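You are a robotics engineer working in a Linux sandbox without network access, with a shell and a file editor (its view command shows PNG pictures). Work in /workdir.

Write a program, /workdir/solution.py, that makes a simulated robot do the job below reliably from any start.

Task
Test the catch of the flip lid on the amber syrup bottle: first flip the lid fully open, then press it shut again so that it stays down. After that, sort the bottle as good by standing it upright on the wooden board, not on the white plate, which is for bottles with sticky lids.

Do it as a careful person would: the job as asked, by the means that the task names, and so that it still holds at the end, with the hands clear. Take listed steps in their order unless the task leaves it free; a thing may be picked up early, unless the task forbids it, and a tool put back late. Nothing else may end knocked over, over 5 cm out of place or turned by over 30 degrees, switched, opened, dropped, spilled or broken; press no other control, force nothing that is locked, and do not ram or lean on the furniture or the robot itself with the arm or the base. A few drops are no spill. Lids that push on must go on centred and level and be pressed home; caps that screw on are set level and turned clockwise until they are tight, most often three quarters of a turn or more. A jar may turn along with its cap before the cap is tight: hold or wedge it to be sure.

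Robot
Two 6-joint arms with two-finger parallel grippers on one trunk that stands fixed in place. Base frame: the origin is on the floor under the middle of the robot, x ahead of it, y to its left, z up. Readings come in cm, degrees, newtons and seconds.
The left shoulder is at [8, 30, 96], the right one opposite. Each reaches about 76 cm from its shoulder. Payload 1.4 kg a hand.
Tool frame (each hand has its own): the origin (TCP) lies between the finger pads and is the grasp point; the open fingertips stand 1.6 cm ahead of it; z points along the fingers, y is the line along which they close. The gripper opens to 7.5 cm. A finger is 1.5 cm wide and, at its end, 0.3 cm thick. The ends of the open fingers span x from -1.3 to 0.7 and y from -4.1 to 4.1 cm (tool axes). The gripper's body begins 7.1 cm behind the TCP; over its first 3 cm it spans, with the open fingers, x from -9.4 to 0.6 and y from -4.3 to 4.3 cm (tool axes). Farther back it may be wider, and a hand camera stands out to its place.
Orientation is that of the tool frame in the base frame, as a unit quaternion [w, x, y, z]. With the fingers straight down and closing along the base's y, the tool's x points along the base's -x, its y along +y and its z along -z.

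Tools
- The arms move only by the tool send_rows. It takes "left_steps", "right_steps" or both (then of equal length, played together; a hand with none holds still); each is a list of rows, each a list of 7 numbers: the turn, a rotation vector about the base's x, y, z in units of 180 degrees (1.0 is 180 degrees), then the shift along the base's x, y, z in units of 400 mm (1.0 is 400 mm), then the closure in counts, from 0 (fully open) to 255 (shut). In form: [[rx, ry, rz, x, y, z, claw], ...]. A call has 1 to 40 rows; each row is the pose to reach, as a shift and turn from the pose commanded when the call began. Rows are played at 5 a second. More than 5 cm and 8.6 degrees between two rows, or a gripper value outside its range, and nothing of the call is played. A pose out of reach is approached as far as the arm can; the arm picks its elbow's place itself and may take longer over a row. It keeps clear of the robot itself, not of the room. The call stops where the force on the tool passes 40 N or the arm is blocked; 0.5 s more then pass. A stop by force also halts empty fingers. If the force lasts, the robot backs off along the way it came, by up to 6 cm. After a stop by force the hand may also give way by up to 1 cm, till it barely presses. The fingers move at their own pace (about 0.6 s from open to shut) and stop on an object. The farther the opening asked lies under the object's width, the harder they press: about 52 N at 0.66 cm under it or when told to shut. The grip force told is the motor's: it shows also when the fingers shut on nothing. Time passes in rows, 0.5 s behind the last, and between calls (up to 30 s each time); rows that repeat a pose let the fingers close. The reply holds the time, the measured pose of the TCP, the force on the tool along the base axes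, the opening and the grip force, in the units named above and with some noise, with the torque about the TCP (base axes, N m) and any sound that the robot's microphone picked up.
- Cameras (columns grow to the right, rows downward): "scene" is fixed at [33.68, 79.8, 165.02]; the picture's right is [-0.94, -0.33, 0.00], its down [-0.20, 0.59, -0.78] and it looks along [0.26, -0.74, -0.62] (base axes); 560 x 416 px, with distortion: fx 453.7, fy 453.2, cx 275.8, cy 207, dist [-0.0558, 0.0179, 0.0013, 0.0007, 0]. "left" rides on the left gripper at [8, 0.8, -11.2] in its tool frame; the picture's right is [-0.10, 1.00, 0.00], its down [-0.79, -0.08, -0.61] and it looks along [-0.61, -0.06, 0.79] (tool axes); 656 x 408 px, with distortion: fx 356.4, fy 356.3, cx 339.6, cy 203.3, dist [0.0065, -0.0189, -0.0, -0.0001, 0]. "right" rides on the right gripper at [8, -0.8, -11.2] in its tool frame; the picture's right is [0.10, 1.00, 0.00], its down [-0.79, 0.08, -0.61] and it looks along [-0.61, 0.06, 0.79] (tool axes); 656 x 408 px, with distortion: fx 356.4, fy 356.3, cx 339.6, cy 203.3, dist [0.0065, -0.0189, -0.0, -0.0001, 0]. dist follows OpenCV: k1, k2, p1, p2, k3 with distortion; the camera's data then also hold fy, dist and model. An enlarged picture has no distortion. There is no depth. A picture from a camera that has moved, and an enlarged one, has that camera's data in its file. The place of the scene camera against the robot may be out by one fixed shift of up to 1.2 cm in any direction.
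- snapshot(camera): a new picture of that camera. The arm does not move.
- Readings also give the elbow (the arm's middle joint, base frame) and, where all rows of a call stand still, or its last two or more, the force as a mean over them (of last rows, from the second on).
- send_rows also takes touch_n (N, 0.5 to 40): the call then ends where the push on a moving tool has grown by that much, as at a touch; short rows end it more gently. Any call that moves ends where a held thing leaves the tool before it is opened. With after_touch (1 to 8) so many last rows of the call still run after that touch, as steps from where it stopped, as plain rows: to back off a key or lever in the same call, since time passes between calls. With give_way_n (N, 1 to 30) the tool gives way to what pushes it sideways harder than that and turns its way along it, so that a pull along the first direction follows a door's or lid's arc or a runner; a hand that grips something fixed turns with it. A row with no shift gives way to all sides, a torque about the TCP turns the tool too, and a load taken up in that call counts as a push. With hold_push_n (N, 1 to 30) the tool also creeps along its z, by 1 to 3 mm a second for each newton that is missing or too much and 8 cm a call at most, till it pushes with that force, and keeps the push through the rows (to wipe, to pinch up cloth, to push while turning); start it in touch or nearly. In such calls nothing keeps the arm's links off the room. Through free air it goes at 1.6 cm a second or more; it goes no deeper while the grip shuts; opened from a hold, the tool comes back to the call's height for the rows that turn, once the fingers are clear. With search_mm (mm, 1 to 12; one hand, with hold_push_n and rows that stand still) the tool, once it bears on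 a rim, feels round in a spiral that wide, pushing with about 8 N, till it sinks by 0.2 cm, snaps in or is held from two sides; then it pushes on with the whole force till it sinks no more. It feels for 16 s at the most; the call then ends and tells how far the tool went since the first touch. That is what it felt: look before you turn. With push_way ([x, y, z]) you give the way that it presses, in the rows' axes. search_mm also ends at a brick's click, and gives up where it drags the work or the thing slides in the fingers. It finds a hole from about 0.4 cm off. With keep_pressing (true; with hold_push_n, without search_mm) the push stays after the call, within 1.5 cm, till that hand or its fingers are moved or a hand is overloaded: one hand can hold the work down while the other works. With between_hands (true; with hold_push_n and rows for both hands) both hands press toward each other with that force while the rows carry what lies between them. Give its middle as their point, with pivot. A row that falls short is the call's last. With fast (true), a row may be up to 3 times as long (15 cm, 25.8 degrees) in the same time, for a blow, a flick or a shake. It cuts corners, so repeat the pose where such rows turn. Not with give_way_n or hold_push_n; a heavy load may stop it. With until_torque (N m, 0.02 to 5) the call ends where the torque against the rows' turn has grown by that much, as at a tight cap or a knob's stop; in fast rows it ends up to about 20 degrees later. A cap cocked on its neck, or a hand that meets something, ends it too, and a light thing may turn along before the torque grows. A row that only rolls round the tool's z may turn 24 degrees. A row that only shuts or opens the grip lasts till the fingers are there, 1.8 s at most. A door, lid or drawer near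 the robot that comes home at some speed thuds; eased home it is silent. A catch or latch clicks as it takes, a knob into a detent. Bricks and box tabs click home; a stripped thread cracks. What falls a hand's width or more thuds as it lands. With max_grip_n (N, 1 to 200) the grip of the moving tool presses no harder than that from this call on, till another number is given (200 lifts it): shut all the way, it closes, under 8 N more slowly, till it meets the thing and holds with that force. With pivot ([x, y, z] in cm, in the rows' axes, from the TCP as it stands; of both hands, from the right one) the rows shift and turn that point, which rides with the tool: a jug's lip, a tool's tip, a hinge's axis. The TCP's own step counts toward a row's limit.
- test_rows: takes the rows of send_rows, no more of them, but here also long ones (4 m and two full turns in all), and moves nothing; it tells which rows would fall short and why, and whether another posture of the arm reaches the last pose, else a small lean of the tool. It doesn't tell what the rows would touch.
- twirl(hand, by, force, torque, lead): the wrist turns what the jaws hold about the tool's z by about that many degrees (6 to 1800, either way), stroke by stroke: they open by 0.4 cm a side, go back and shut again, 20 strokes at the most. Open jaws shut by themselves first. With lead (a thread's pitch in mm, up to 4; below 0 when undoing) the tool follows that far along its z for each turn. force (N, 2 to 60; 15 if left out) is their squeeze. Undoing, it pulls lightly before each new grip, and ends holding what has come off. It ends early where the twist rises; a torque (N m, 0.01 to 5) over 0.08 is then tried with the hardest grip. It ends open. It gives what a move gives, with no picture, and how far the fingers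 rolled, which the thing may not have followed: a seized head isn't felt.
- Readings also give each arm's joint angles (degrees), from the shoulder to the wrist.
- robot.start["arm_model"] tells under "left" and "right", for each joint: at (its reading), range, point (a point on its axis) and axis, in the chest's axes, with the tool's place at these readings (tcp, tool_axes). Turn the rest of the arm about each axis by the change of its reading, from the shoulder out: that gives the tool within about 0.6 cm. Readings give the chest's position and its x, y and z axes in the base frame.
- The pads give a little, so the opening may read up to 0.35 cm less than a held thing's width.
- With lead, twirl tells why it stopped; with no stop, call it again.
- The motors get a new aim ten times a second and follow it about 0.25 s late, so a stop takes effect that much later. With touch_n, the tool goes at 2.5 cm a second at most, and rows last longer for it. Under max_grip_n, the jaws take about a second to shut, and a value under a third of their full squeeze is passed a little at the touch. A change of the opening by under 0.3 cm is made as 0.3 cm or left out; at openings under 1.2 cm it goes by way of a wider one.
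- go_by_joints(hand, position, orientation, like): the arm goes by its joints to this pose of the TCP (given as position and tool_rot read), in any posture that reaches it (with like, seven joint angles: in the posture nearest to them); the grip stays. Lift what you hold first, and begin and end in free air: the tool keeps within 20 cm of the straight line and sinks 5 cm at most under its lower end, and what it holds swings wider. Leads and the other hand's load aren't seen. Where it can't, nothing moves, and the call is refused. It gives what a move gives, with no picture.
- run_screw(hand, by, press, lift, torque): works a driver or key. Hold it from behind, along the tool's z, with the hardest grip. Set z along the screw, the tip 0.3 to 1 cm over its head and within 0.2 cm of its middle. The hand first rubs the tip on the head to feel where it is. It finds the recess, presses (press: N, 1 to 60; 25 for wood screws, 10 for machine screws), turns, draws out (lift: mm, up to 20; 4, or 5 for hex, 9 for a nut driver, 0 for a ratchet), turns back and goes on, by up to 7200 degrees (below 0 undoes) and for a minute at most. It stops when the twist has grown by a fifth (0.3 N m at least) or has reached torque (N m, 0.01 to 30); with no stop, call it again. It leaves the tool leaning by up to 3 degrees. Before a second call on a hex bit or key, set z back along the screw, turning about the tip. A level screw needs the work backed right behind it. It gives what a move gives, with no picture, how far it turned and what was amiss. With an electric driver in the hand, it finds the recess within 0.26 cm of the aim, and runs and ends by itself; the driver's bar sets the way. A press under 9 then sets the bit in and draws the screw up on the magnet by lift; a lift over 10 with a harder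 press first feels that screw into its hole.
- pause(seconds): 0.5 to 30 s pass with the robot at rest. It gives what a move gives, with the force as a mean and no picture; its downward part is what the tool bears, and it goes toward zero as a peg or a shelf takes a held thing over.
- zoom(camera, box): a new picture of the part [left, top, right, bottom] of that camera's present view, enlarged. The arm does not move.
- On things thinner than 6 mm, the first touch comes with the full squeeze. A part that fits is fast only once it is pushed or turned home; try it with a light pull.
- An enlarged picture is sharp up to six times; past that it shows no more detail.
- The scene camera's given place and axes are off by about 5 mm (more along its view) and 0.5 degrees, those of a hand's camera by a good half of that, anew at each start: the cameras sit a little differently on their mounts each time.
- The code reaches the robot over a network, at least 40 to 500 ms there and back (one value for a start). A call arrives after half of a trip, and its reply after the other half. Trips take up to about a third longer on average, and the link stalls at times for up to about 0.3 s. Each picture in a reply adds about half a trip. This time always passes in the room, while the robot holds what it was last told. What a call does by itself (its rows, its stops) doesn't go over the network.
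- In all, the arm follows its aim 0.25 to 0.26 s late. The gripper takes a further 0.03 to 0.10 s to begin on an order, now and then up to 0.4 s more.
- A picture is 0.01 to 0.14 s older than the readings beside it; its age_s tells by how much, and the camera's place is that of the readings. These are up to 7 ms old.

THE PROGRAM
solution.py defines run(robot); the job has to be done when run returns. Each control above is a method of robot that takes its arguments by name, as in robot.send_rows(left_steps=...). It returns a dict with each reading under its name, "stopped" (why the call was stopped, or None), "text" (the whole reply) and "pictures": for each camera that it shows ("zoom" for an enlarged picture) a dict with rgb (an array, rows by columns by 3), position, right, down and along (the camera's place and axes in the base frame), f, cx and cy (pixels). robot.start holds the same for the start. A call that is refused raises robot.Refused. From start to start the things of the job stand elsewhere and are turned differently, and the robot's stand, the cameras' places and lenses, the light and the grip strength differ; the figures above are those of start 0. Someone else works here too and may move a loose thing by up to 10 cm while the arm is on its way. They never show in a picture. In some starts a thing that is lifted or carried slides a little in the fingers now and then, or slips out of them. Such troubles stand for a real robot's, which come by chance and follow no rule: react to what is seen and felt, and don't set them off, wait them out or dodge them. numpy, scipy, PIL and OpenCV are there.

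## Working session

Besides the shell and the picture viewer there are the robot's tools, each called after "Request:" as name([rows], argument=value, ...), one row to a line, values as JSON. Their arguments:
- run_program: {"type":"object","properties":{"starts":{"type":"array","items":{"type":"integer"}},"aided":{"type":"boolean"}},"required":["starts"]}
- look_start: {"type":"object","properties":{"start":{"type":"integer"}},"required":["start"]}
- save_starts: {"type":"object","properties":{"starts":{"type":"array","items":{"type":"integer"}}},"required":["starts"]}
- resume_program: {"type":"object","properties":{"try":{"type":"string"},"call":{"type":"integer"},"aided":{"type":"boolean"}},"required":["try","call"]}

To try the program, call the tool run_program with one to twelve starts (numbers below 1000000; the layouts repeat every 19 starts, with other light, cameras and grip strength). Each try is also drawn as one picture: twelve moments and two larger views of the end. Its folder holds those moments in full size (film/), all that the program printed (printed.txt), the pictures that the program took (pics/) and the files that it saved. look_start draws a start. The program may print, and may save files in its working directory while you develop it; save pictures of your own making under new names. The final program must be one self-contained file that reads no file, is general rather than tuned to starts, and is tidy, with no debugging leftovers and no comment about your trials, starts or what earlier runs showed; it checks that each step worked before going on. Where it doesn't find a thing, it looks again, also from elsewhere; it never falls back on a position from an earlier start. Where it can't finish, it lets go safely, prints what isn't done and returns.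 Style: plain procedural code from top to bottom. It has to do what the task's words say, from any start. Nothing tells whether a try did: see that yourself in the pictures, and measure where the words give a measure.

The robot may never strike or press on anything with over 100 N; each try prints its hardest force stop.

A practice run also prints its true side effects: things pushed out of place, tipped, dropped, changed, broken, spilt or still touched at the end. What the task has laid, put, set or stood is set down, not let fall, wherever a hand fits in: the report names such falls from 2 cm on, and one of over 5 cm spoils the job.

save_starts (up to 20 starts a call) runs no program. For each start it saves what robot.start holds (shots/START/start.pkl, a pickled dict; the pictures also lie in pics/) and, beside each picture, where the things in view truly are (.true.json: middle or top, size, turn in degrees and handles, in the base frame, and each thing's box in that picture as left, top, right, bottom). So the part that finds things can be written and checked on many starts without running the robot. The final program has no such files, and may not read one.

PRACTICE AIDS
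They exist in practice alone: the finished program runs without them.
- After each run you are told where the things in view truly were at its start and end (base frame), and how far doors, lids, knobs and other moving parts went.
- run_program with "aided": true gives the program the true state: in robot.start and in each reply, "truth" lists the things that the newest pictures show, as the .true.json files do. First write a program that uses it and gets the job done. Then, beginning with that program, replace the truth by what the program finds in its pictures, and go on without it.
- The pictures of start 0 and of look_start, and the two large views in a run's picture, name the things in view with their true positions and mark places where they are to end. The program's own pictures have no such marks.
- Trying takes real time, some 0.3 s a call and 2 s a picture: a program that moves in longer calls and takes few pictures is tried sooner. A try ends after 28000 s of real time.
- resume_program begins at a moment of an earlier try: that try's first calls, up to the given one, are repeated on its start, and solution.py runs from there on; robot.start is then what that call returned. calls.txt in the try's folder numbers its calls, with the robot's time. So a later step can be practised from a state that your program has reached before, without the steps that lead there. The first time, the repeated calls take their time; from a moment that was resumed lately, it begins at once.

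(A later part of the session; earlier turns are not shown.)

View /workdir/w/m.png

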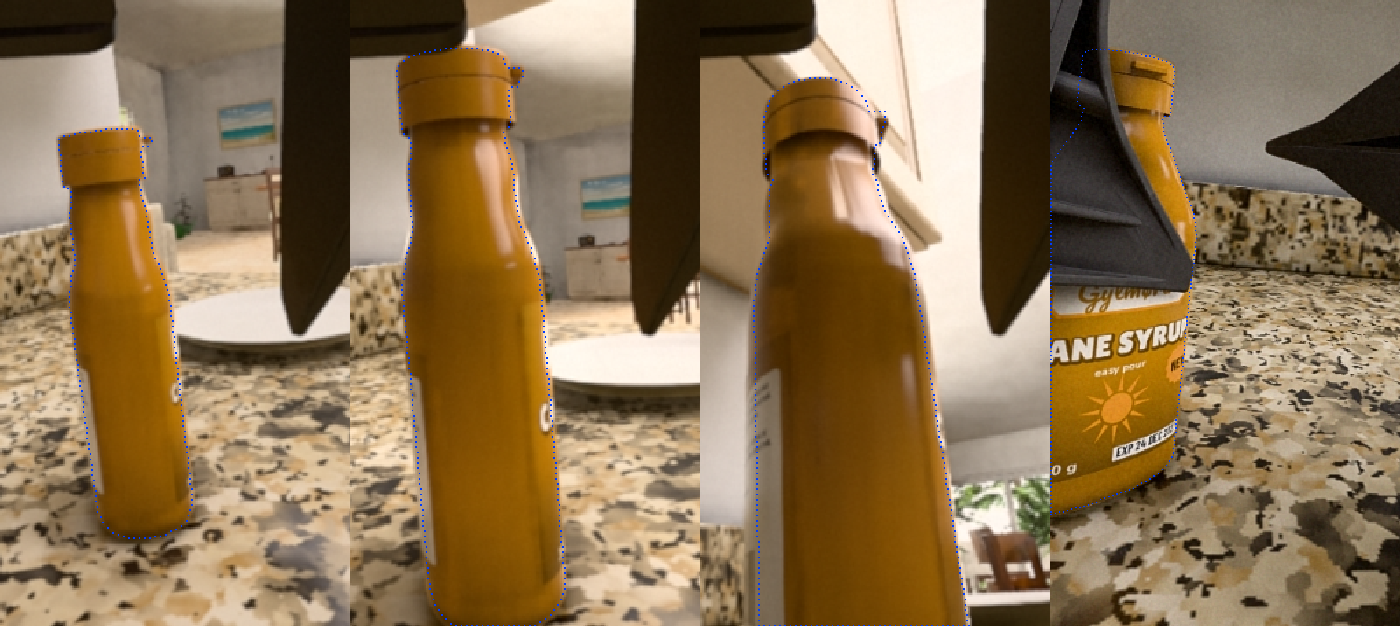

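```bash
cd /workdir/dev; ls -la . ../runs; cat p0_head.py p1_bottle.py
```

```text
.:
total 54228
drwxr-xr-x 2 agent agent     4096 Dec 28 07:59 .
drwxr-xr-x 8 agent agent     4096 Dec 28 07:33 ..
-rw-r--r-- 1 agent agent     3686 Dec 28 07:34 base.py
-rw-r--r-- 1 agent agent     1189 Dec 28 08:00 dbg.py
-rw-r--r-- 1 agent agent     1240 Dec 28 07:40 e1.py
-rw-r--r-- 1 agent agent     2025 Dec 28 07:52 e2.py
-rw-r--r-- 1 agent agent     3325 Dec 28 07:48 fing.pkl
-rw-r--r-- 1 agent agent     3130 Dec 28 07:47 fing.py
-rw-r--r-- 1 agent agent      797 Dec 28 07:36 mont.py
-rw-r--r-- 1 agent agent     3311 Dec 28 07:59 p0_head.py
-rw-r--r-- 1 agent agent    12573 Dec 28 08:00 p1_bottle.py
-rw-r--r-- 1 agent agent     7575 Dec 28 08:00 p2_arm.py
-rw-r--r-- 1 agent agent 37667256 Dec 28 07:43 shape.pkl
-rw-r--r-- 1 agent agent     3715 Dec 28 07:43 shape.py
-rw-r--r-- 1 agent agent 17756035 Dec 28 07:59 shape2.pkl
-rw-r--r-- 1 agent agent     4335 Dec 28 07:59 shape2.py
-rw-r--r-- 1 agent agent     1597 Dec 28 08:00 t1.py
-rw-r--r-- 1 agent agent      368 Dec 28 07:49 t2.py
-rw-r--r-- 1 agent agent      827 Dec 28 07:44 unwrap.py
-rw-r--r-- 1 agent agent     3058 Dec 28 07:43 vis0.py
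-rw-r--r-- 1 agent agent     1155 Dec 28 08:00 vlog.py
-rw-r--r-- 1 agent agent      378 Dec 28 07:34 ws.py

../runs:
total 36
drwxr-xr-x 9 agent agent 4096 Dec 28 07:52 .
drwxr-xr-x 8 agent agent 4096 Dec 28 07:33 ..
drwxr-xr-x 4 agent agent 4096 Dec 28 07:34 002_start0
drwxr-xr-x 4 agent agent 4096 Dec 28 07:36 003_start6
drwxr-xr-x 4 agent agent 4096 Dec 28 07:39 004_start7
drwxr-xr-x 4 agent agent 4096 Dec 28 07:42 005_start15
drwxr-xr-x 4 agent agent 4096 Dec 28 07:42 005_start3
drwxr-xr-x 4 agent agent 4096 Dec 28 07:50 006_start8
drwxr-xr-x 4 agent agent 4096 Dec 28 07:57 007_start8
import numpy as np
import cv2
from scipy.ndimage import map_coordinates
from scipy.optimize import least_squares
from scipy.spatial.transform import Rotation

UP = np.array([0.0, 0.0, 1.0])
COUNTER_Z = 89.0

# The bottle in its own axes (cm): origin under its middle, x along the hinge, the tab toward -y.
# Rows of the profiles: height, half width, half depth, squareness of the cross-section.
BODY_PROFILE = [[0, 2.9, 1.55, 2.55], [0, 3.28, 1.95, 2.55], [0.12, 3.44, 2.15, 2.55], [0.4, 3.58, 2.27, 2.55],
                [10.1, 3.6, 2.28, 2.55], [10.6, 3.53, 2.21, 2.55], [11.2, 3.36, 2.06, 2.65], [12, 2.97, 1.8, 2.65],
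                [13, 2.47, 1.74, 2.45], [14, 1.97, 1.76, 2.25], [14.6, 1.67, 1.64, 2], [15.38, 1.53, 1.53, 2],
                [15.4, 1.8, 1.8, 2], [15.45, 1.84, 1.84, 2], [16.6, 1.84, 1.84, 2], [16.62, 1.7, 1.7, 2]]
LID_PROFILE = [[16.66, 1.5, 1.5, 2], [16.66, 1.78, 1.78, 2], [16.7, 1.82, 1.82, 2], [17.45, 1.82, 1.82, 2],
               [17.56, 1.77, 1.77, 2], [17.6, 1.66, 1.66, 2], [17.6, 1.4, 1.4, 2]]
# White patches of the labels: side (-1 is the tab's), left, right, bottom, top.
LABELS = [(-1, -2.52, 2.52, 7.5, 9.1), (-1, -3.05, 3.05, 5.85, 6.65), (-1, 0.0, 3.05, 1.6, 2.2), (1, -2.72, 2.72, 2.05, 7.7)]
HINGE = np.array([0.0, 1.9, 16.7])
TAB = np.array([[x, y, z] for x in (-0.7, 0.7) for y in (-2.28, -1.7) for z in (16.87, 17.15)])


# ---------------------------------------------------------------- geometry

def unit(v):
    v = np.asarray(v, float)
    return v / np.linalg.norm(v)


def spin(rotvec):
    return cv2.Rodrigues(np.asarray(rotvec, float))[0]


def rotvec(R):
    return Rotation.from_matrix(R).as_rotvec()


def turn(axis, degrees):
    return spin(unit(axis) * np.radians(degrees))


def degrees_between(A, B):
    return np.degrees(np.linalg.norm(rotvec(A @ B.T)))


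def wrap(degrees):
    return (degrees + 180.0) % 360.0 - 180.0


def bearing(v):
    return np.degrees(np.arctan2(v[1], v[0]))


def level(heading):
    return np.array([np.cos(np.radians(heading)), np.sin(np.radians(heading)), 0.0])


def tool_axes(heading, pitch, roll=0.0):
    """The tool's axes with the fingers along `heading` and `pitch` degrees below level."""
    return turn(UP, heading) @ turn([0, 1, 0], pitch - 90) @ np.diag([-1.0, 1.0, -1.0]) @ turn(UP, roll)


def project(pic, points):
    d = np.asarray(points, float) - pic["position"]
    depth = np.maximum(d @ pic["along"], 1.0)
    x, y = np.clip(d @ pic["right"] / depth, -1.5, 1.5), np.clip(d @ pic["down"] / depth, -1.5, 1.5)
    if "dist" in pic:
        k1, k2, p1, p2, k3 = pic["dist"]
        r2 = x * x + y * y
        s = 1 + r2 * (k1 + r2 * (k2 + r2 * k3))
        x, y = x * s + 2 * p1 * x * y + p2 * (r2 + 2 * x * x), y * s + p1 * (r2 + 2 * y * y) + 2 * p2 * x * y
    return np.stack([pic["f"] * x + pic["cx"], pic.get("fy", pic["f"]) * y + pic["cy"]], -1)


def ray(pic, pixel):
    K = np.array([[pic["f"], 0, pic["cx"]], [0, pic.get("fy", pic["f"]), pic["cy"]], [0, 0, 1.0]])
    x, y = cv2.undistortPoints(np.array([[pixel]], float), K, np.array(pic.get("dist", np.zeros(5)), float)).ravel()
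    return unit(pic["along"] + x * pic["right"] + y * pic["down"])


def sample(image, pixels, outside=np.nan):
    return map_coordinates(image, [pixels[..., 1], pixels[..., 0]], order=1, cval=outside)


# ---------------------------------------------------------------- seeing the bottle

def shell(profile):
    """Rings of surface points along a profile, with their normals."""
    profile = np.array(profile, float)
    rows = [profile[0]]
    for a, b in zip(profile[:-1], profile[1:]):
        n = int(max(1, np.ceil((b[0] - a[0]) / 0.25)))
        rows += [a + (b - a) * k / n for k in range(1, n + 1)]
    z, a, b, n = [v[:, None] for v in np.array(rows).T]
    t = np.radians(np.arange(0, 360, 5.0))
    r = (np.abs(np.cos(t)) ** n + np.abs(np.sin(t)) ** n) ** (-1 / n)
    points = np.stack([a * r * np.cos(t), b * r * np.sin(t), z + 0 * r], -1)
    normals = np.cross(np.roll(points, -1, 1) - np.roll(points, 1, 1), np.gradient(points, axis=0))
    return points, normals / np.linalg.norm(normals, axis=-1, keepdims=True)


def on_label(points, margin):
    x, y, z = np.moveaxis(points, -1, 0)
    hit = np.zeros(x.shape, bool)
    for side, left, right, bottom, top in LABELS:
        hit |= (y * side > 0) & (x > left - margin) & (x < right + margin) & (z > bottom - margin) & (z < top + margin)
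    return hit


def on_face(side, x, z):
    return np.stack([x, side * 2.28 * (1 - np.abs(x / 3.59) ** 2.55) ** (1 / 2.55), z], -1)


def face_normals(side, x):
    normals = side * np.cross(UP, on_face(side, x + 0.02, 0 * x) - on_face(side, x - 0.02, 0 * x))
    return normals / np.linalg.norm(normals, axis=-1, keepdims=True)


def label_borders():
    """Points on the borders of the two large white patches, the same a little inward, and their normals."""
    parts = []
    for side, left, right, bottom, top in (LABELS[0], LABELS[3]):
        spots = [(x, z, dx, 0) for x, dx in ((left, 0.05), (right, -0.05)) for z in np.arange(bottom + 0.3, top - 0.2, 0.15)]
        spots += [(x, z, 0, dz) for z, dz in ((bottom, 0.05), (top, -0.05)) for x in np.arange(left + 0.3, right - 0.2, 0.4)]
        x, z, dx, dz = np.array(spots).T
        parts.append([on_face(side, x, z), on_face(side, x + dx, z + dz), face_normals(side, x)])
    return np.concatenate(parts, axis=1)


BODY, LID, BORDERS = shell(BODY_PROFILE), shell(LID_PROFILE), label_borders()


def swung(points, angle):
    """Points of the lid when it is open by `angle` degrees."""
    return (points - HINGE) @ turn([-1, 0, 0], angle).T + HINGE


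def prepare(pic):
    """Adds to a picture how amber each pixel is, and where dark things such as the grippers are."""
    pic = dict(pic)
    c = cv2.GaussianBlur(pic["rgb"].astype(np.float32), (0, 0), 0.7) + 3.0
    green, blue = c[..., 1] / c[..., 0], c[..., 2] / c[..., 0]
    pic["amber"] = (np.clip((0.42 - blue) / 0.16, 0, 1) * np.clip((green - 0.42) / 0.08, 0, 1)
                    * np.clip((1.0 - green) / 0.1, 0, 1) * np.clip((c[..., 0] - 30) / 25, 0, 1))
    dark = ((c.max(-1) < 75) & (pic["amber"] < 0.5)).astype(np.uint8)
    pic["dark"] = cv2.morphologyEx(dark, cv2.MORPH_OPEN, np.ones((9, 9), np.uint8)).astype(np.float32)
    pic["evidence"] = (2 * pic["amber"] - 1) * (1 - pic["dark"])
    pic["planes"] = [cv2.GaussianBlur(np.sqrt(pic["rgb"][..., i] + 8.0), (0, 0), 0.6) for i in range(3)]
    return pic


def silhouette(pic, p, R, angle):
    mask = np.zeros(pic["amber"].shape, np.uint8)
    rings = np.round(project(pic, BODY[0][:, ::2] @ R.T + p) * 16).astype(np.int32)
    solids = [rings[i:i + 2] for i in range(len(rings) - 1)]
    if angle is not None:
        solids += [np.round(project(pic, swung(part, angle) @ R.T + p) * 16).astype(np.int32) for part in (LID[0], TAB)]
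    for solid in solids:
        cv2.fillConvexPoly(mask, cv2.convexHull(solid.reshape(-1, 2)), 1, shift=4)
    return mask


def rim(pic, points, normals, mask):
    """Which points of a shell lie on the silhouette's border, and the outward directions there."""
    view = points - pic["position"]
    facing = (normals * view).sum(-1) / np.linalg.norm(view, axis=-1)
    grazing = np.zeros(facing.shape, bool)
    for axis, shift in ((0, 1), (0, -1), (1, 1), (1, -1)):
        beside = np.roll(facing, shift, axis)
        flips = (facing * beside <= 0) & (np.abs(facing) <= np.abs(beside))
        if axis == 0:
            flips[min(shift, 0)] = False
        grazing |= flips
    pixels = project(pic, points[grazing])
    out = project(pic, points[grazing] + 0.05 * normals[grazing]) - pixels
    out /= np.linalg.norm(out, axis=1, keepdims=True) + 1e-9
    free = sample(mask.astype(np.float32), pixels + 2.2 * out, 1.0) < 0.5
    grazing[grazing] = free
    return grazing, out[free]


def edge_odds(pic, pixels, out, offsets, glint):
    """For offsets along each outward direction: how much the picture there looks like the amber's border."""
    pad = 2 * (glint + 4)
    s = np.arange(offsets[0] - pad / 2, offsets[-1] + pad / 2 + 0.01, 0.5)
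    line = pixels[:, None] + out[:, None] * s[:, None]
    amber = sample(pic["amber"], line, 0.0)
    colour = np.stack([sample(plane, line, 0.0) for plane in pic["planes"]], -1)
    hidden = sample(pic["dark"], line, 1.0)
    k = np.arange(pad, len(s) - pad)
    slope = np.linalg.norm(np.roll(colour, -2, 1) - np.roll(colour, 2, 1), axis=-1)
    crest = (slope[:, k] / (np.max([slope[:, k + i] for i in range(-4, 5)], 0) + 1e-6)) ** 8
    inside, outside = amber[:, k - 3] + amber[:, k - 6], amber[:, k + 4] + amber[:, k + 7]
    near = np.max([amber[:, k - i] for i in range(2, pad, 2)], 0)
    odds = crest * np.tanh(slope[:, k] / 1.2) * (1 - outside / 2) * (0.15 + 0.25 * inside + 0.35 * near)
    return odds * (1 - hidden[:, k + 6])


def expected(pic, p, R, angle):
    """The bottle as it should look: 1 where amber, -1 on the labels' white, -0.5 just around it."""
    mask = silhouette(pic, p, R, angle)
    width = 2 * max(3, int(0.6 * pic["f"] / np.linalg.norm(p + 9 * UP - pic["position"]))) + 1
    image = np.where(mask, 1.0, -0.5 * cv2.dilate(mask, np.ones((width, width), np.uint8))).astype(np.float32)
    for side, left, right, bottom, top in LABELS:
        x = np.linspace(left, right, 25)
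        low, high = (on_face(side, x, z + 0 * x) @ R.T + p for z in (bottom, top))
        facing = (face_normals(side, x) @ R.T * (pic["position"] - low)).sum(-1) > 0
        if facing.sum() > 1:
            border = project(pic, np.vstack([low[facing], high[facing][::-1]]))
            cv2.fillPoly(image, [np.round(border * 16).astype(np.int32)], -1.0 if top - bottom > 1 else 0.0, shift=4)
    return image


def likeness(pic, p, R, angle):
    """How well the picture shows the bottle so placed (1 at best), and what share of it is in sight."""
    image = expected(pic, p, R, angle)
    score = (image * pic["evidence"]).sum() / ((np.abs(image) * (1 - pic["dark"])).sum() + 1e-6)
    return score, 1 - sample(pic["dark"], project(pic, BODY[0][:, ::6] @ R.T + p), 1.0).mean()


def slide_onto(pic, p, R, angle, reach):
    """Shifts the model across the view, by up to `reach` cm, to where it matches the picture best."""
    image = expected(pic, p, R, angle)
    x, y, w, h = cv2.boundingRect((image != 0).astype(np.uint8))
    if w == 0:
        return p
    scale = pic["f"] / max((p + 9 * UP - pic["position"]) @ pic["along"], 8.0)
    m = int(reach * scale) + 1
    match = cv2.matchTemplate(np.pad(pic["evidence"], m)[y:y + h + 2 * m, x:x + w + 2 * m], image[y:y + h, x:x + w], cv2.TM_CCORR)
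    du, dv = np.array(cv2.minMaxLoc(match)[3]) - m
    return p + (du * pic["right"] + dv * pic["down"]) / scale


def model_edges(pic, p, R, angle):
    """The model's points that should show as edges, and their directions away from the amber."""
    mask = silhouette(pic, p, R, angle)
    chosen, out = rim(pic, BODY[0] @ R.T + p, BODY[1] @ R.T, mask)
    keep = ~on_label(BODY[0][chosen], 0.3) & ((BODY[0][chosen][:, 2] < 16.3) | (angle is not None))
    points, out = [BODY[0][chosen][keep]], [out[keep]]
    if angle is not None:
        lid = swung(LID[0], angle)
        chosen, lid_out = rim(pic, lid @ R.T + p, LID[1] @ (R @ turn([-1, 0, 0], angle)).T, mask)
        points.append(lid[chosen])
        out.append(lid_out)
    view = pic["position"] - (BORDERS[0] @ R.T + p)
    shown = (BORDERS[2] @ R.T * view).sum(-1) > 0.3 * np.linalg.norm(view, axis=-1)
    inward = project(pic, BORDERS[1][shown] @ R.T + p) - project(pic, BORDERS[0][shown] @ R.T + p)
    points.append(BORDERS[0][shown])
    out.append(inward / (np.linalg.norm(inward, axis=1, keepdims=True) + 1e-9))
    return np.vstack(points), np.vstack(out)


def fit_bottle(pic, p, R, angle, reaches, prior):
    """Draws the model onto the picture's edges, from `reaches` cm off. With angle None the lid is left out."""
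    for reach in reaches:
        if reach > 1:
            p, reach = slide_onto(pic, p, R, angle, reach), 0.8
        points, out = model_edges(pic, p, R, angle)
        if len(points) < 30:
            return None
        middle = p + 9 * R[:, 2]
        scale = pic["f"] / max((middle - pic["position"]) @ pic["along"], 8.0)
        offsets = np.arange(-1, 1.001, 0.5 / np.ceil(reach * scale + 2)) * np.ceil(reach * scale + 2)
        pixels = project(pic, points @ R.T + p)
        odds = edge_odds(pic, pixels, out, offsets, int(0.25 * scale))

        def placed(x):
            dR = spin(x[3:] / 10)
            return middle + dR @ (p - middle) + x[:3], dR @ R

        def shifts(x):
            q, S = placed(x)
            return np.r_[((project(pic, points @ S.T + q) - pixels) * out).sum(1), prior(q, S)]

        n, x, now = len(points), np.zeros(6), shifts(np.zeros(6))
        J = np.array([(shifts(0.01 * e) - now) / 0.01 for e in np.eye(6)]).T
        for blur in np.geomspace(max(reach * scale / 1.5, 0.8), max(reach * scale / 5, 0.8), 12):
            at = now + J @ x
            pull = odds ** (1 + (blur > 3)) * np.exp(-0.5 * ((offsets - at[:n, None]) / blur) ** 2)
            support = pull.sum(1)
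            weight = np.r_[support / (support + 0.4) / (2 + 0.5 * blur) ** 2, np.ones(len(now) - n)]
            miss = np.r_[pull @ offsets / (support + 1e-9), np.zeros(len(now) - n)] - at
            x = x + np.linalg.solve(J.T @ (J * weight[:, None]) + 0.05 * np.eye(6), J.T @ (weight * miss))
        p, R = placed(x)
    score, shown = likeness(pic, p, R, angle)
    return {"p": p, "R": R, "score": score, "shown": shown, "edges": (support / (support + 0.4)).mean()}


def amber_blobs(pic):
    mask = cv2.morphologyEx((pic["amber"] > 0.6).astype(np.uint8), cv2.MORPH_OPEN, np.ones((3, 3), np.uint8))
    count, labels, stats, _ = cv2.connectedComponentsWithStats(mask)
    largest = sorted(range(1, count), key=lambda i: -stats[i, 4])[:4]
    return [np.argwhere(labels == i)[:, ::-1].astype(float) for i in largest if stats[i, 4] >= 60]


def righting(R):
    """The least turn that sets the z axis of R upright."""
    axis = np.cross(R[:, 2], UP)
    return spin(axis * np.arccos(np.clip(R[2, 2], -1, 1)) / (np.linalg.norm(axis) + 1e-12))


def standing(pivot, foot_z, lean_deg, foot_cm):
    """Expects an upright bottle at a known height, seen by a camera that may be turned wrongly about `pivot`."""
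    def prior(p, R):
        foot = pivot + righting(R) @ (p - pivot)
        return np.r_[np.degrees(R[:2, 2]) / lean_deg, (foot[2] - foot_z) / foot_cm]
    return prior


def search_bottle(pic, prior):
    """Looks for the shut, upright bottle anywhere in the picture."""
    best = None
    for blob in amber_blobs(pic):
        way = ray(pic, blob.mean(0))
        up = unit(project(pic, pic["position"] + 50 * way + UP) - project(pic, pic["position"] + 50 * way))
        height = blob @ up
        top = ray(pic, blob[height > height.max() - 0.08 * np.ptp(height)].mean(0))
        span = np.ptp(height) * (way @ pic["along"]) ** 1.5 / pic["f"]
        ranges = [(17.6 * np.hypot(*way[:2]) + 4.5 * abs(way[2])) / max(span, 1e-3)]
        if top[2] < -0.2:
            ranges.append((COUNTER_Z + 17.4 - pic["position"][2]) / top[2])
        for distance in ranges:
            p = pic["position"] + top * distance * (way[:2] @ way[:2] / (top[:2] @ top[:2]) if distance == ranges[0] else 1) ** 0.5 - 17.2 * UP
            if not (20 < p[0] < 100 and abs(p[1]) < 70 and abs(p[2] - COUNTER_Z) < 12):
                continue
            for yaw in range(0, 360, 45):
                fit = fit_bottle(pic, p, turn(UP, yaw), 0.0, (3, 1.1, 0.3), prior)
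                if fit and (best is None or fit["score"] * fit["shown"] ** 0.1 > best["score"] * best["shown"] ** 0.1):
                    best = fit
        if best and best["score"] > 0.8:
            break
    return best and fit_bottle(pic, best["p"], best["R"], 0.0, (0.4, 0.2), prior)
```

```bash
cd /workdir/dev; cat p2_arm.py dbg.py e2.py vlog.py base.py
```

```text
# ---------------------------------------------------------------- the arms

class Trouble(Exception):
    """A step did not work out."""


def read_pose(reply, hand):
    w, x, y, z = reply[hand + "_tool_rot"]
    return np.array(reply[hand + "_position"], float), Rotation.from_quat([x, y, z, w]).as_matrix()


def forward(job, hand, angles):
    """The tool's pose and the joints' places at these joint angles."""
    model = job["robot"].start["arm_model"][hand]
    R, t, joints = np.eye(3), np.array(job["robot"].start["chest position"], float), []
    for point, axis, at, angle in zip(np.array(model["point"]), np.array(model["axis"]), model["at"], angles):
        joints.append((R @ point + t, R @ axis))
        step = spin(axis * np.radians(angle - at))
        t, R = t + R @ (point - step @ point), R @ step
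    return R @ model["tcp"] + t, R @ np.array(model["tool_axes"]).T, np.array(joints)


def slack(job, hand, p, R):
    """By how many degrees the joints stay inside their ranges at this pose; below zero if it is out of reach."""
    low, high = np.array(job["robot"].start["arm_model"][hand]["range"]).T
    side = 1 if hand == "left" else -1
    angles = np.array([-side * bearing(p - [6, 30 * side, 0]), 15, 0, 90, 20, 90, 0])
    for _ in range(30):
        q, S, joints = forward(job, hand, angles)
        miss = np.r_[p - q, 20 * rotvec(R @ S.T)]
        if np.linalg.norm(miss) < 0.05:
            elbow = angles[3] - 20
            return min(np.minimum(angles - low, high - angles)[high > low].min(), elbow)
        J = np.radians(np.hstack([np.cross(joints[:, 1], q - joints[:, 0]), 20 * joints[:, 1]]).T)
        change = J.T @ np.linalg.solve(J @ J.T + 1e-4 * np.eye(6), miss)
        angles = angles + change * min(1, 25 / np.abs(change).max())
    return -99.0


def tool_pose(job, hand):
    """The tool's pose as read, with the lean put right that its camera has shown."""
    p, R = read_pose(job["reply"], hand)
    return p, job["lean"][hand] @ R


def between(start, goals, step, turn_step):
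    """Poses along straight lines from `start` through `goals`."""
    poses, (p, R) = [], start
    for q, S in goals:
        twist = rotvec(S @ R.T)
        n = int(max(1, np.ceil(np.linalg.norm(q - p) / step), np.ceil(np.degrees(np.linalg.norm(twist)) / turn_step)))
        poses += [(p + (q - p) * k / n, spin(twist * k / n) @ R) for k in range(1, n + 1)]
        p, R = q, S
    return poses


def drive(job, hand, aims, step=3.0, turn_step=7.0, rest=0, **options):
    """Leads the arm's aim through these poses. Returns why it was stopped, or None."""
    poses = between(job["aim"][hand], aims, step, turn_step)
    poses += poses[-1:] * rest
    while poses:
        part, poses = poses[:40], poses[40:]
        p, R = job["aim"][hand]
        rows = [np.r_[rotvec(S @ R.T) / np.pi, (q - p) / 40, job["claw"][hand]].tolist() for q, S in part]
        job["reply"] = reply = job["robot"].send_rows(**{hand + "_steps": rows}, **options)
        job["aim"][hand] = part[-1]
        if reply["stopped"] or hand + " hand out of reach" in reply["text"]:
            p, R = read_pose(reply, hand)
            shift, twist = job["trim"][hand]
            job["aim"][hand] = p + shift, twist @ R
            return reply["stopped"] or "out of reach"
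    return None


def aim_for(job, hand, p, R):
    shift, twist = job["trim"][hand]
    return p + shift, twist @ job["lean"][hand].T @ R


def move(job, hand, goals, **options):
    return drive(job, hand, [aim_for(job, hand, p, R) for p, R in goals], **options)


def nudge(job, hand, shift, **options):
    p, R = job["aim"][hand]
    return drive(job, hand, [(p + shift, R)], **options)


def settle(job, hand, p, R, within=0.15, tries=4, **options):
    """Goes to a pose in free air, and trims the aim until the soft joints have really brought the tool there."""
    for _ in range(tries):
        stop = move(job, hand, [(p, R)], **options)
        if stop:
            return stop
        q, S = tool_pose(job, hand)
        if np.linalg.norm(p - q) < within and degrees_between(R, S) < 8 * within:
            break
        shift, twist = job["trim"][hand]
        job["trim"][hand] = shift + 0.8 * (p - q), spin(0.8 * rotvec(R @ S.T)) @ twist
    return None


def set_gap(job, hand, gap, **options):
    job["claw"][hand] = round(255 * (1 - gap / 7.5))
    return nudge(job, hand, np.zeros(3), rest=2, **options)


# ---------------------------------------------------------------- the hands' cameras

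def finger_outline():
    """Points of the open fingers' outline in tool axes, and the direction in which it runs on from each."""
    outer = [(0.6, y, z) for z, y in ((1.5, 4.04), (1, 4.14), (0.5, 4.23), (0, 4.32), (-0.5, 4.4), (-1, 4.5), (-1.5, 4.68), (-2, 4.89))]
    inner = [(-0.7 - 0.87 * (1.6 - z), 3.79 + max(0, -0.055 * z), z) for z in np.arange(1.5, -2.1, -0.5)]
    points = np.array(outer + inner + [(0.2, 3.76, 1.6), (-0.3, 3.76, 1.6)] + [(0.55, y, 1.63) for y in (3.84, 3.87, 3.9)])
    ways = np.array([(0, -0.25, 1)] * 8 + [(-0.87, 0, -1)] * 8 + [(-1, 0, 0)] * 2 + [(0, -1, 0)] * 3)
    return np.vstack([points, points * [1, -1, 1]]), np.vstack([ways, ways * [-1, 1, -1]])


def mount_error(pic, p, R):
    """How far the camera sits off its given place, in tool axes, judged by where it shows the open fingers."""
    points, ways = finger_outline()
    along = project(pic, (points + 0.02 * ways) @ R.T + p) - project(pic, points @ R.T + p)
    out = along[:, ::-1] * [-1, 1] / np.linalg.norm(along, axis=1, keepdims=True)
    grey = cv2.GaussianBlur(pic["rgb"].mean(-1).astype(np.float32), (0, 0), 0.8)
    best = np.zeros(3)
    for span, step, side in ((1.05, 0.07, 2.5), (0.15, 0.015, 1.2)):
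        line = np.arange(-span, span + 1e-6, step)
        shifts = best + np.stack(np.meshgrid(line, line, line), -1).reshape(-1, 3)
        pixels = project(pic, (points - shifts[:, None]) @ R.T + p)
        contrast = sample(grey, pixels + side * out, 0.0) - sample(grey, pixels - side * out, 0.0)
        best = shifts[np.argmax(np.tanh(contrast / 80).mean(1))]
    return best


def picture(job, camera):
    pic = prepare(job["robot"].snapshot(camera=camera)["pictures"][camera])
    if camera != "scene":
        pic["position"] = pic["position"] + read_pose(job["reply"], camera)[1] @ job["mount"][camera]
    return pic


def look(job, hand, bottle, angle=0.0, foot_z=COUNTER_Z, foot_cm=0.6):
    """Measures the upright bottle with a hand's camera, and from it how the hand truly leans."""
    pic = picture(job, hand)
    tcp, lean = read_pose(job["reply"], hand)[0], job["lean"][hand]
    prior = standing(tcp, foot_z, 4.0, foot_cm)
    fit = None
    if bottle:
        fit = fit_bottle(pic, tcp + lean.T @ (bottle["p"] - tcp), lean.T @ bottle["R"], angle, (4, 1.1, 0.5, 0.2), prior)
    if (not fit or fit["score"] < 0.8) and angle == 0:
        fit = search_bottle(pic, prior)
    note(job, "look", hand, pic, fit)
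    if not fit or fit["score"] < 0.7:
        return None
    job["lean"][hand] = lean = righting(fit["R"])
    return dict(fit, p=tcp + lean @ (fit["p"] - tcp), R=lean @ fit["R"])


def begin(robot):
    job = {"robot": robot, "reply": robot.start, "aim": {}, "trim": {}, "lean": {}, "claw": {}, "mount": {}}
    for hand in ("left", "right"):
        job["aim"][hand] = read_pose(robot.start, hand)
        job["trim"][hand] = np.zeros(3), np.eye(3)
        job["lean"][hand] = np.eye(3)
        job["claw"][hand] = 0
        job["mount"][hand] = mount_error(robot.start["pictures"][hand], *job["aim"][hand])
    return job


import pickle
np.set_printoptions(precision=2, suppress=True, linewidth=170)
LOG = []
def note(job, kind, hand, pic, fit):
    LOG.append((kind, hand, {k: v for k, v in pic.items() if k not in ("amber", "dark", "planes", "evidence")}, fit, {k: v for k, v in job["reply"].items() if k != "pictures"}))
def lidnow(job):
    t = [t for t in job["reply"].get("truth", []) if "lid" in t["name"]]
    b = [t for t in job["reply"].get("truth", []) if t["name"] == "cane syrup bottle"]
    return (t[0]["now"] if t else None), ((b[0]["centre"], b[0]["yaw"], b[0]["tilt"]) if b else None)
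def show(job, hand, tag=""):
    r = job["reply"]; p, R = read_pose(r, hand)
    extra = [l for l in r["text"].split("\n") if not l.startswith(("left_", "right_", "time", "chest", "left joints", "right joints"))]
    print(tag, hand[0], p, "lag", job["aim"][hand][0] - p, round(degrees_between(job["aim"][hand][1], R), 1), "F", r[hand + "_ft_force"], "gap", r[hand + "_finger_gap"], lidnow(job), extra or "")
def showfit(tag, job, hand, b):
    print(tag, hand[0], b and (b["p"], round(bearing(b["R"][:, 0]), 1), np.degrees(rotvec(job["lean"][hand])), np.array([b[k] for k in ("score", "shown", "edges")])))

def at(b, point, heading, pitch, roll=0.0, tip=0.0):
    R = b["R"] @ tool_axes(heading, pitch, roll)
    return b["p"] + b["R"] @ np.array(point, float) - tip * R[:, 2], R

def run(robot):
    try: main(robot)
    finally: pickle.dump(LOG, open("log.pkl", "wb"))

def main(robot):
    job = begin(robot)
    print(job["mount"])
    for hand, sy in (("right", -30), ("left", 30)):
        move(job, hand, [(np.array([27, sy, 103.]), tool_axes(0, 70)), (np.array([28, sy, 110.]), tool_axes(0, 45))]); show(job, hand)
    pic = picture(job, "scene")
    b = search_bottle(pic, standing(pic["position"], COUNTER_Z, 0.5, 0.5))
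    b["R"] = righting(b["R"]) @ b["R"]; b["p"][2] = COUNTER_Z
    showfit("scene", job, "left", b)
    for back, up, pitch in ((14, 13, 45), (8, 10, 38)):
        settle(job, "left", *at(b, [-back, 0, up], 0, pitch), within=0.3); show(job, "left")
        b = look(job, "left", b); showfit("look", job, "left", b)
    settle(job, "left", *at(b, [-6, 0, 9], 0, 13), within=0.3); show(job, "left")
    showfit("look", job, "left", look(dict(job, lean=dict(job["lean"])), "left", b))
    settle(job, "left", *at(b, [-0.8, 0, 9], 0, 13), step=1.0); show(job, "left")
    set_gap(job, "left", 0, max_grip_n=40); show(job, "left")
    nudge(job, "left", -0.5 * UP, step=0.3); show(job, "left")
    set_gap(job, "right", 0)
    for back in (8, 4, 1.5):
        settle(job, "right", *at(b, [0, -1.84 - back, 16.05], 90, 0, 90, 1.62), within=0.1); show(job, "right")
        b = look(job, "right", b); showfit("look", job, "right", b)
    p, R = at(b, [0, -1.84 - 1, 16.05], 90, 0, 90, 1.62)
    settle(job, "right", p, R, within=0.1); show(job, "right")
    for k in range(5):
        nudge(job, "right", 0.3 * R[:, 2], rest=2); show(job, "right", "in")
    note(job, "pic", "right", picture(job, "right"), None)
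    for k in range(10):
        nudge(job, "right", 0.4 * UP, rest=2); show(job, "right", "up")
        if k % 3 == 0: note(job, "pic", "right", picture(job, "right"), None)
    show(job, "left")
import sys,os
os.chdir('/workdir/dev')
exec(open('p0_head.py').read()+open('p1_bottle.py').read())
import pickle
from mont import mont
def overlay(pic,fit,angle=0.0):
    pic=prepare(pic); im=pic['rgb'][:,:,::-1].copy()
    if fit:
        m=silhouette(pic,fit['p'],fit['R'],fit.get('angle',angle))
        cs,_=cv2.findContours(m,cv2.RETR_LIST,cv2.CHAIN_APPROX_NONE)
        for c in cs:
            for q in c[::3,0]: im[q[1],q[0]]=(255,60,0)
    return im
if __name__=='__main__':
    L=pickle.load(open(f'../runs/{sys.argv[1]}/log.pkl','rb'))
    sel=eval(sys.argv[2]) if len(sys.argv)>2 else range(len(L))
    cols=int(sys.argv[3]) if len(sys.argv)>3 else 3
    ims=[]
    print(len(L))
    for i in sel:
        kind,hand,pic,fit,rep=L[i]
        im=overlay(pic,fit)
        k=int(np.argmax([-pic['down'][2],pic['right'][2],pic['down'][2],-pic['right'][2]]))
        im=np.ascontiguousarray(np.rot90(im,k))
        if k%2: im=np.pad(im[-500:] if k==1 else im[:500],((0,0),(0,0),(0,0)))
        cv2.putText(im,f'{i} {kind} {hand}',(5,20),0,0.6,(0,0,255),2); ims.append(im)
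    mont(ims,'../w/m.png',cols,int(sys.argv[4]) if len(sys.argv)>4 else 560)
import numpy as np
import cv2
from scipy.optimize import least_squares
from scipy.spatial.transform import Rotation as Rot

UP = np.array([0.0, 0.0, 1.0])

def unit(v):
    v = np.asarray(v, float)
    return v / np.linalg.norm(v)

def turn(axis, degrees):
    return Rot.from_rotvec(unit(axis) * np.radians(degrees)).as_matrix()

def pose(reply, hand):
    w, x, y, z = reply[hand + "_tool_rot"]
    return np.array(reply[hand + "_position"], float), Rot.from_quat([x, y, z, w]).as_matrix()

def tool_axes(heading, pitch, roll=0.0):
    """fingers pointing along heading, pitch degrees below level"""
    down = np.array([[-1.0, 0, 0], [0, 1, 0], [0, 0, -1]])
    return turn(UP, heading) @ turn([0, 1, 0], pitch - 90) @ down @ turn(UP, roll)

def fk(start, hand, q, frames=False):
    m = start["arm_model"][hand]
    R, t = np.eye(3), np.zeros(3)
    pts = []
    for i in range(7):
        pts.append(R @ np.array(m["point"][i]) + t)
        if i == 2:
            continue
        Ri = cv2.Rodrigues(unit(m["axis"][i]) * np.radians(q[i] - m["at"][i]))[0]
        p = np.array(m["point"][i])
        t = t + R @ (p - Ri @ p)
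        R = R @ Ri
    c = np.array(start["chest position"])
    if frames:
        return np.array(pts) + c
    return R @ np.array(m["tcp"]) + t + c, R @ np.array(m["tool_axes"]).T

def ik(start, hand, p, R, q0=None):
    m = start["arm_model"][hand]
    idx = [0, 1, 3, 4, 5, 6]
    rng = np.array(m["range"])[idx]
    q0 = np.array(m["at"] if q0 is None else q0, float)
    def full(x):
        q = np.zeros(7); q[idx] = x
        return q
    def res(x):
        pp, RR = fk(start, hand, full(x))
        return np.r_[pp - p, 20 * cv2.Rodrigues(RR @ R.T)[0].ravel()]
    s = least_squares(res, np.clip(q0[idx], rng[:, 0] + 1, rng[:, 1] - 1), bounds=(rng[:, 0], rng[:, 1]), max_nfev=60, x_scale=10)
    margin = min((s.x - rng[:, 0]).min(), (rng[:, 1] - s.x).min())
    return full(s.x), np.linalg.norm(s.fun), margin

class Bot:
    def __init__(s, robot):
        s.r = robot; s.last = robot.start; s.claw = {"left": 0, "right": 0}
    def path(s, hand, poses, claw=None, step=3.0, astep=7.0, hold=0, **kw):
        p0, R0 = pose(s.last, hand)
        if claw is not None: s.claw[hand] = claw
        seq = []
        pa, Ra = p0, R0
        for p, R in poses:
            rv = Rot.from_matrix(R @ Ra.T).as_rotvec()
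            n = int(max(1, np.ceil(np.linalg.norm(p - pa) / step), np.ceil(np.degrees(np.linalg.norm(rv)) / astep)))
            for k in range(1, n + 1):
                seq.append((pa + (p - pa) * k / n, Rot.from_rotvec(rv * k / n).as_matrix() @ Ra))
            pa, Ra = p, R
        seq += [seq[-1]] * hold
        while seq:
            part, seq = seq[:40], seq[40:]
            rows = [[*(Rot.from_matrix(R @ R0.T).as_rotvec() / np.pi), *((p - p0) / 40), s.claw[hand]] for p, R in part]
            s.last = s.r.send_rows(**{hand + "_steps": [[float(v) for v in r] for r in rows]}, **kw)
            p0, R0 = part[-1]
            if s.last["stopped"]:
                print("STOP", s.last["stopped"]); break
        return s.last
    def go(s, hand, p, R, **kw):
        return s.path(hand, [(np.array(p, float), R)], **kw)

def project(pic, pts):
    d = np.asarray(pts, float) - pic["position"]
    x, y, z = d @ pic["right"], d @ pic["down"], d @ pic["along"]
    x, y = x / z, y / z
    if "dist" in pic:
        k1, k2, p1, p2, k3 = pic["dist"]
        r2 = x * x + y * y
        s = 1 + r2 * (k1 + r2 * (k2 + r2 * k3))
        x, y = x * s + 2 * p1 * x * y + p2 * (r2 + 2 * x * x), y * s + p1 * (r2 + 2 * y * y) + 2 * p2 * x * y
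    return np.stack([pic["f"] * x + pic["cx"], pic.get("fy", pic["f"]) * y + pic["cy"]], -1)
```

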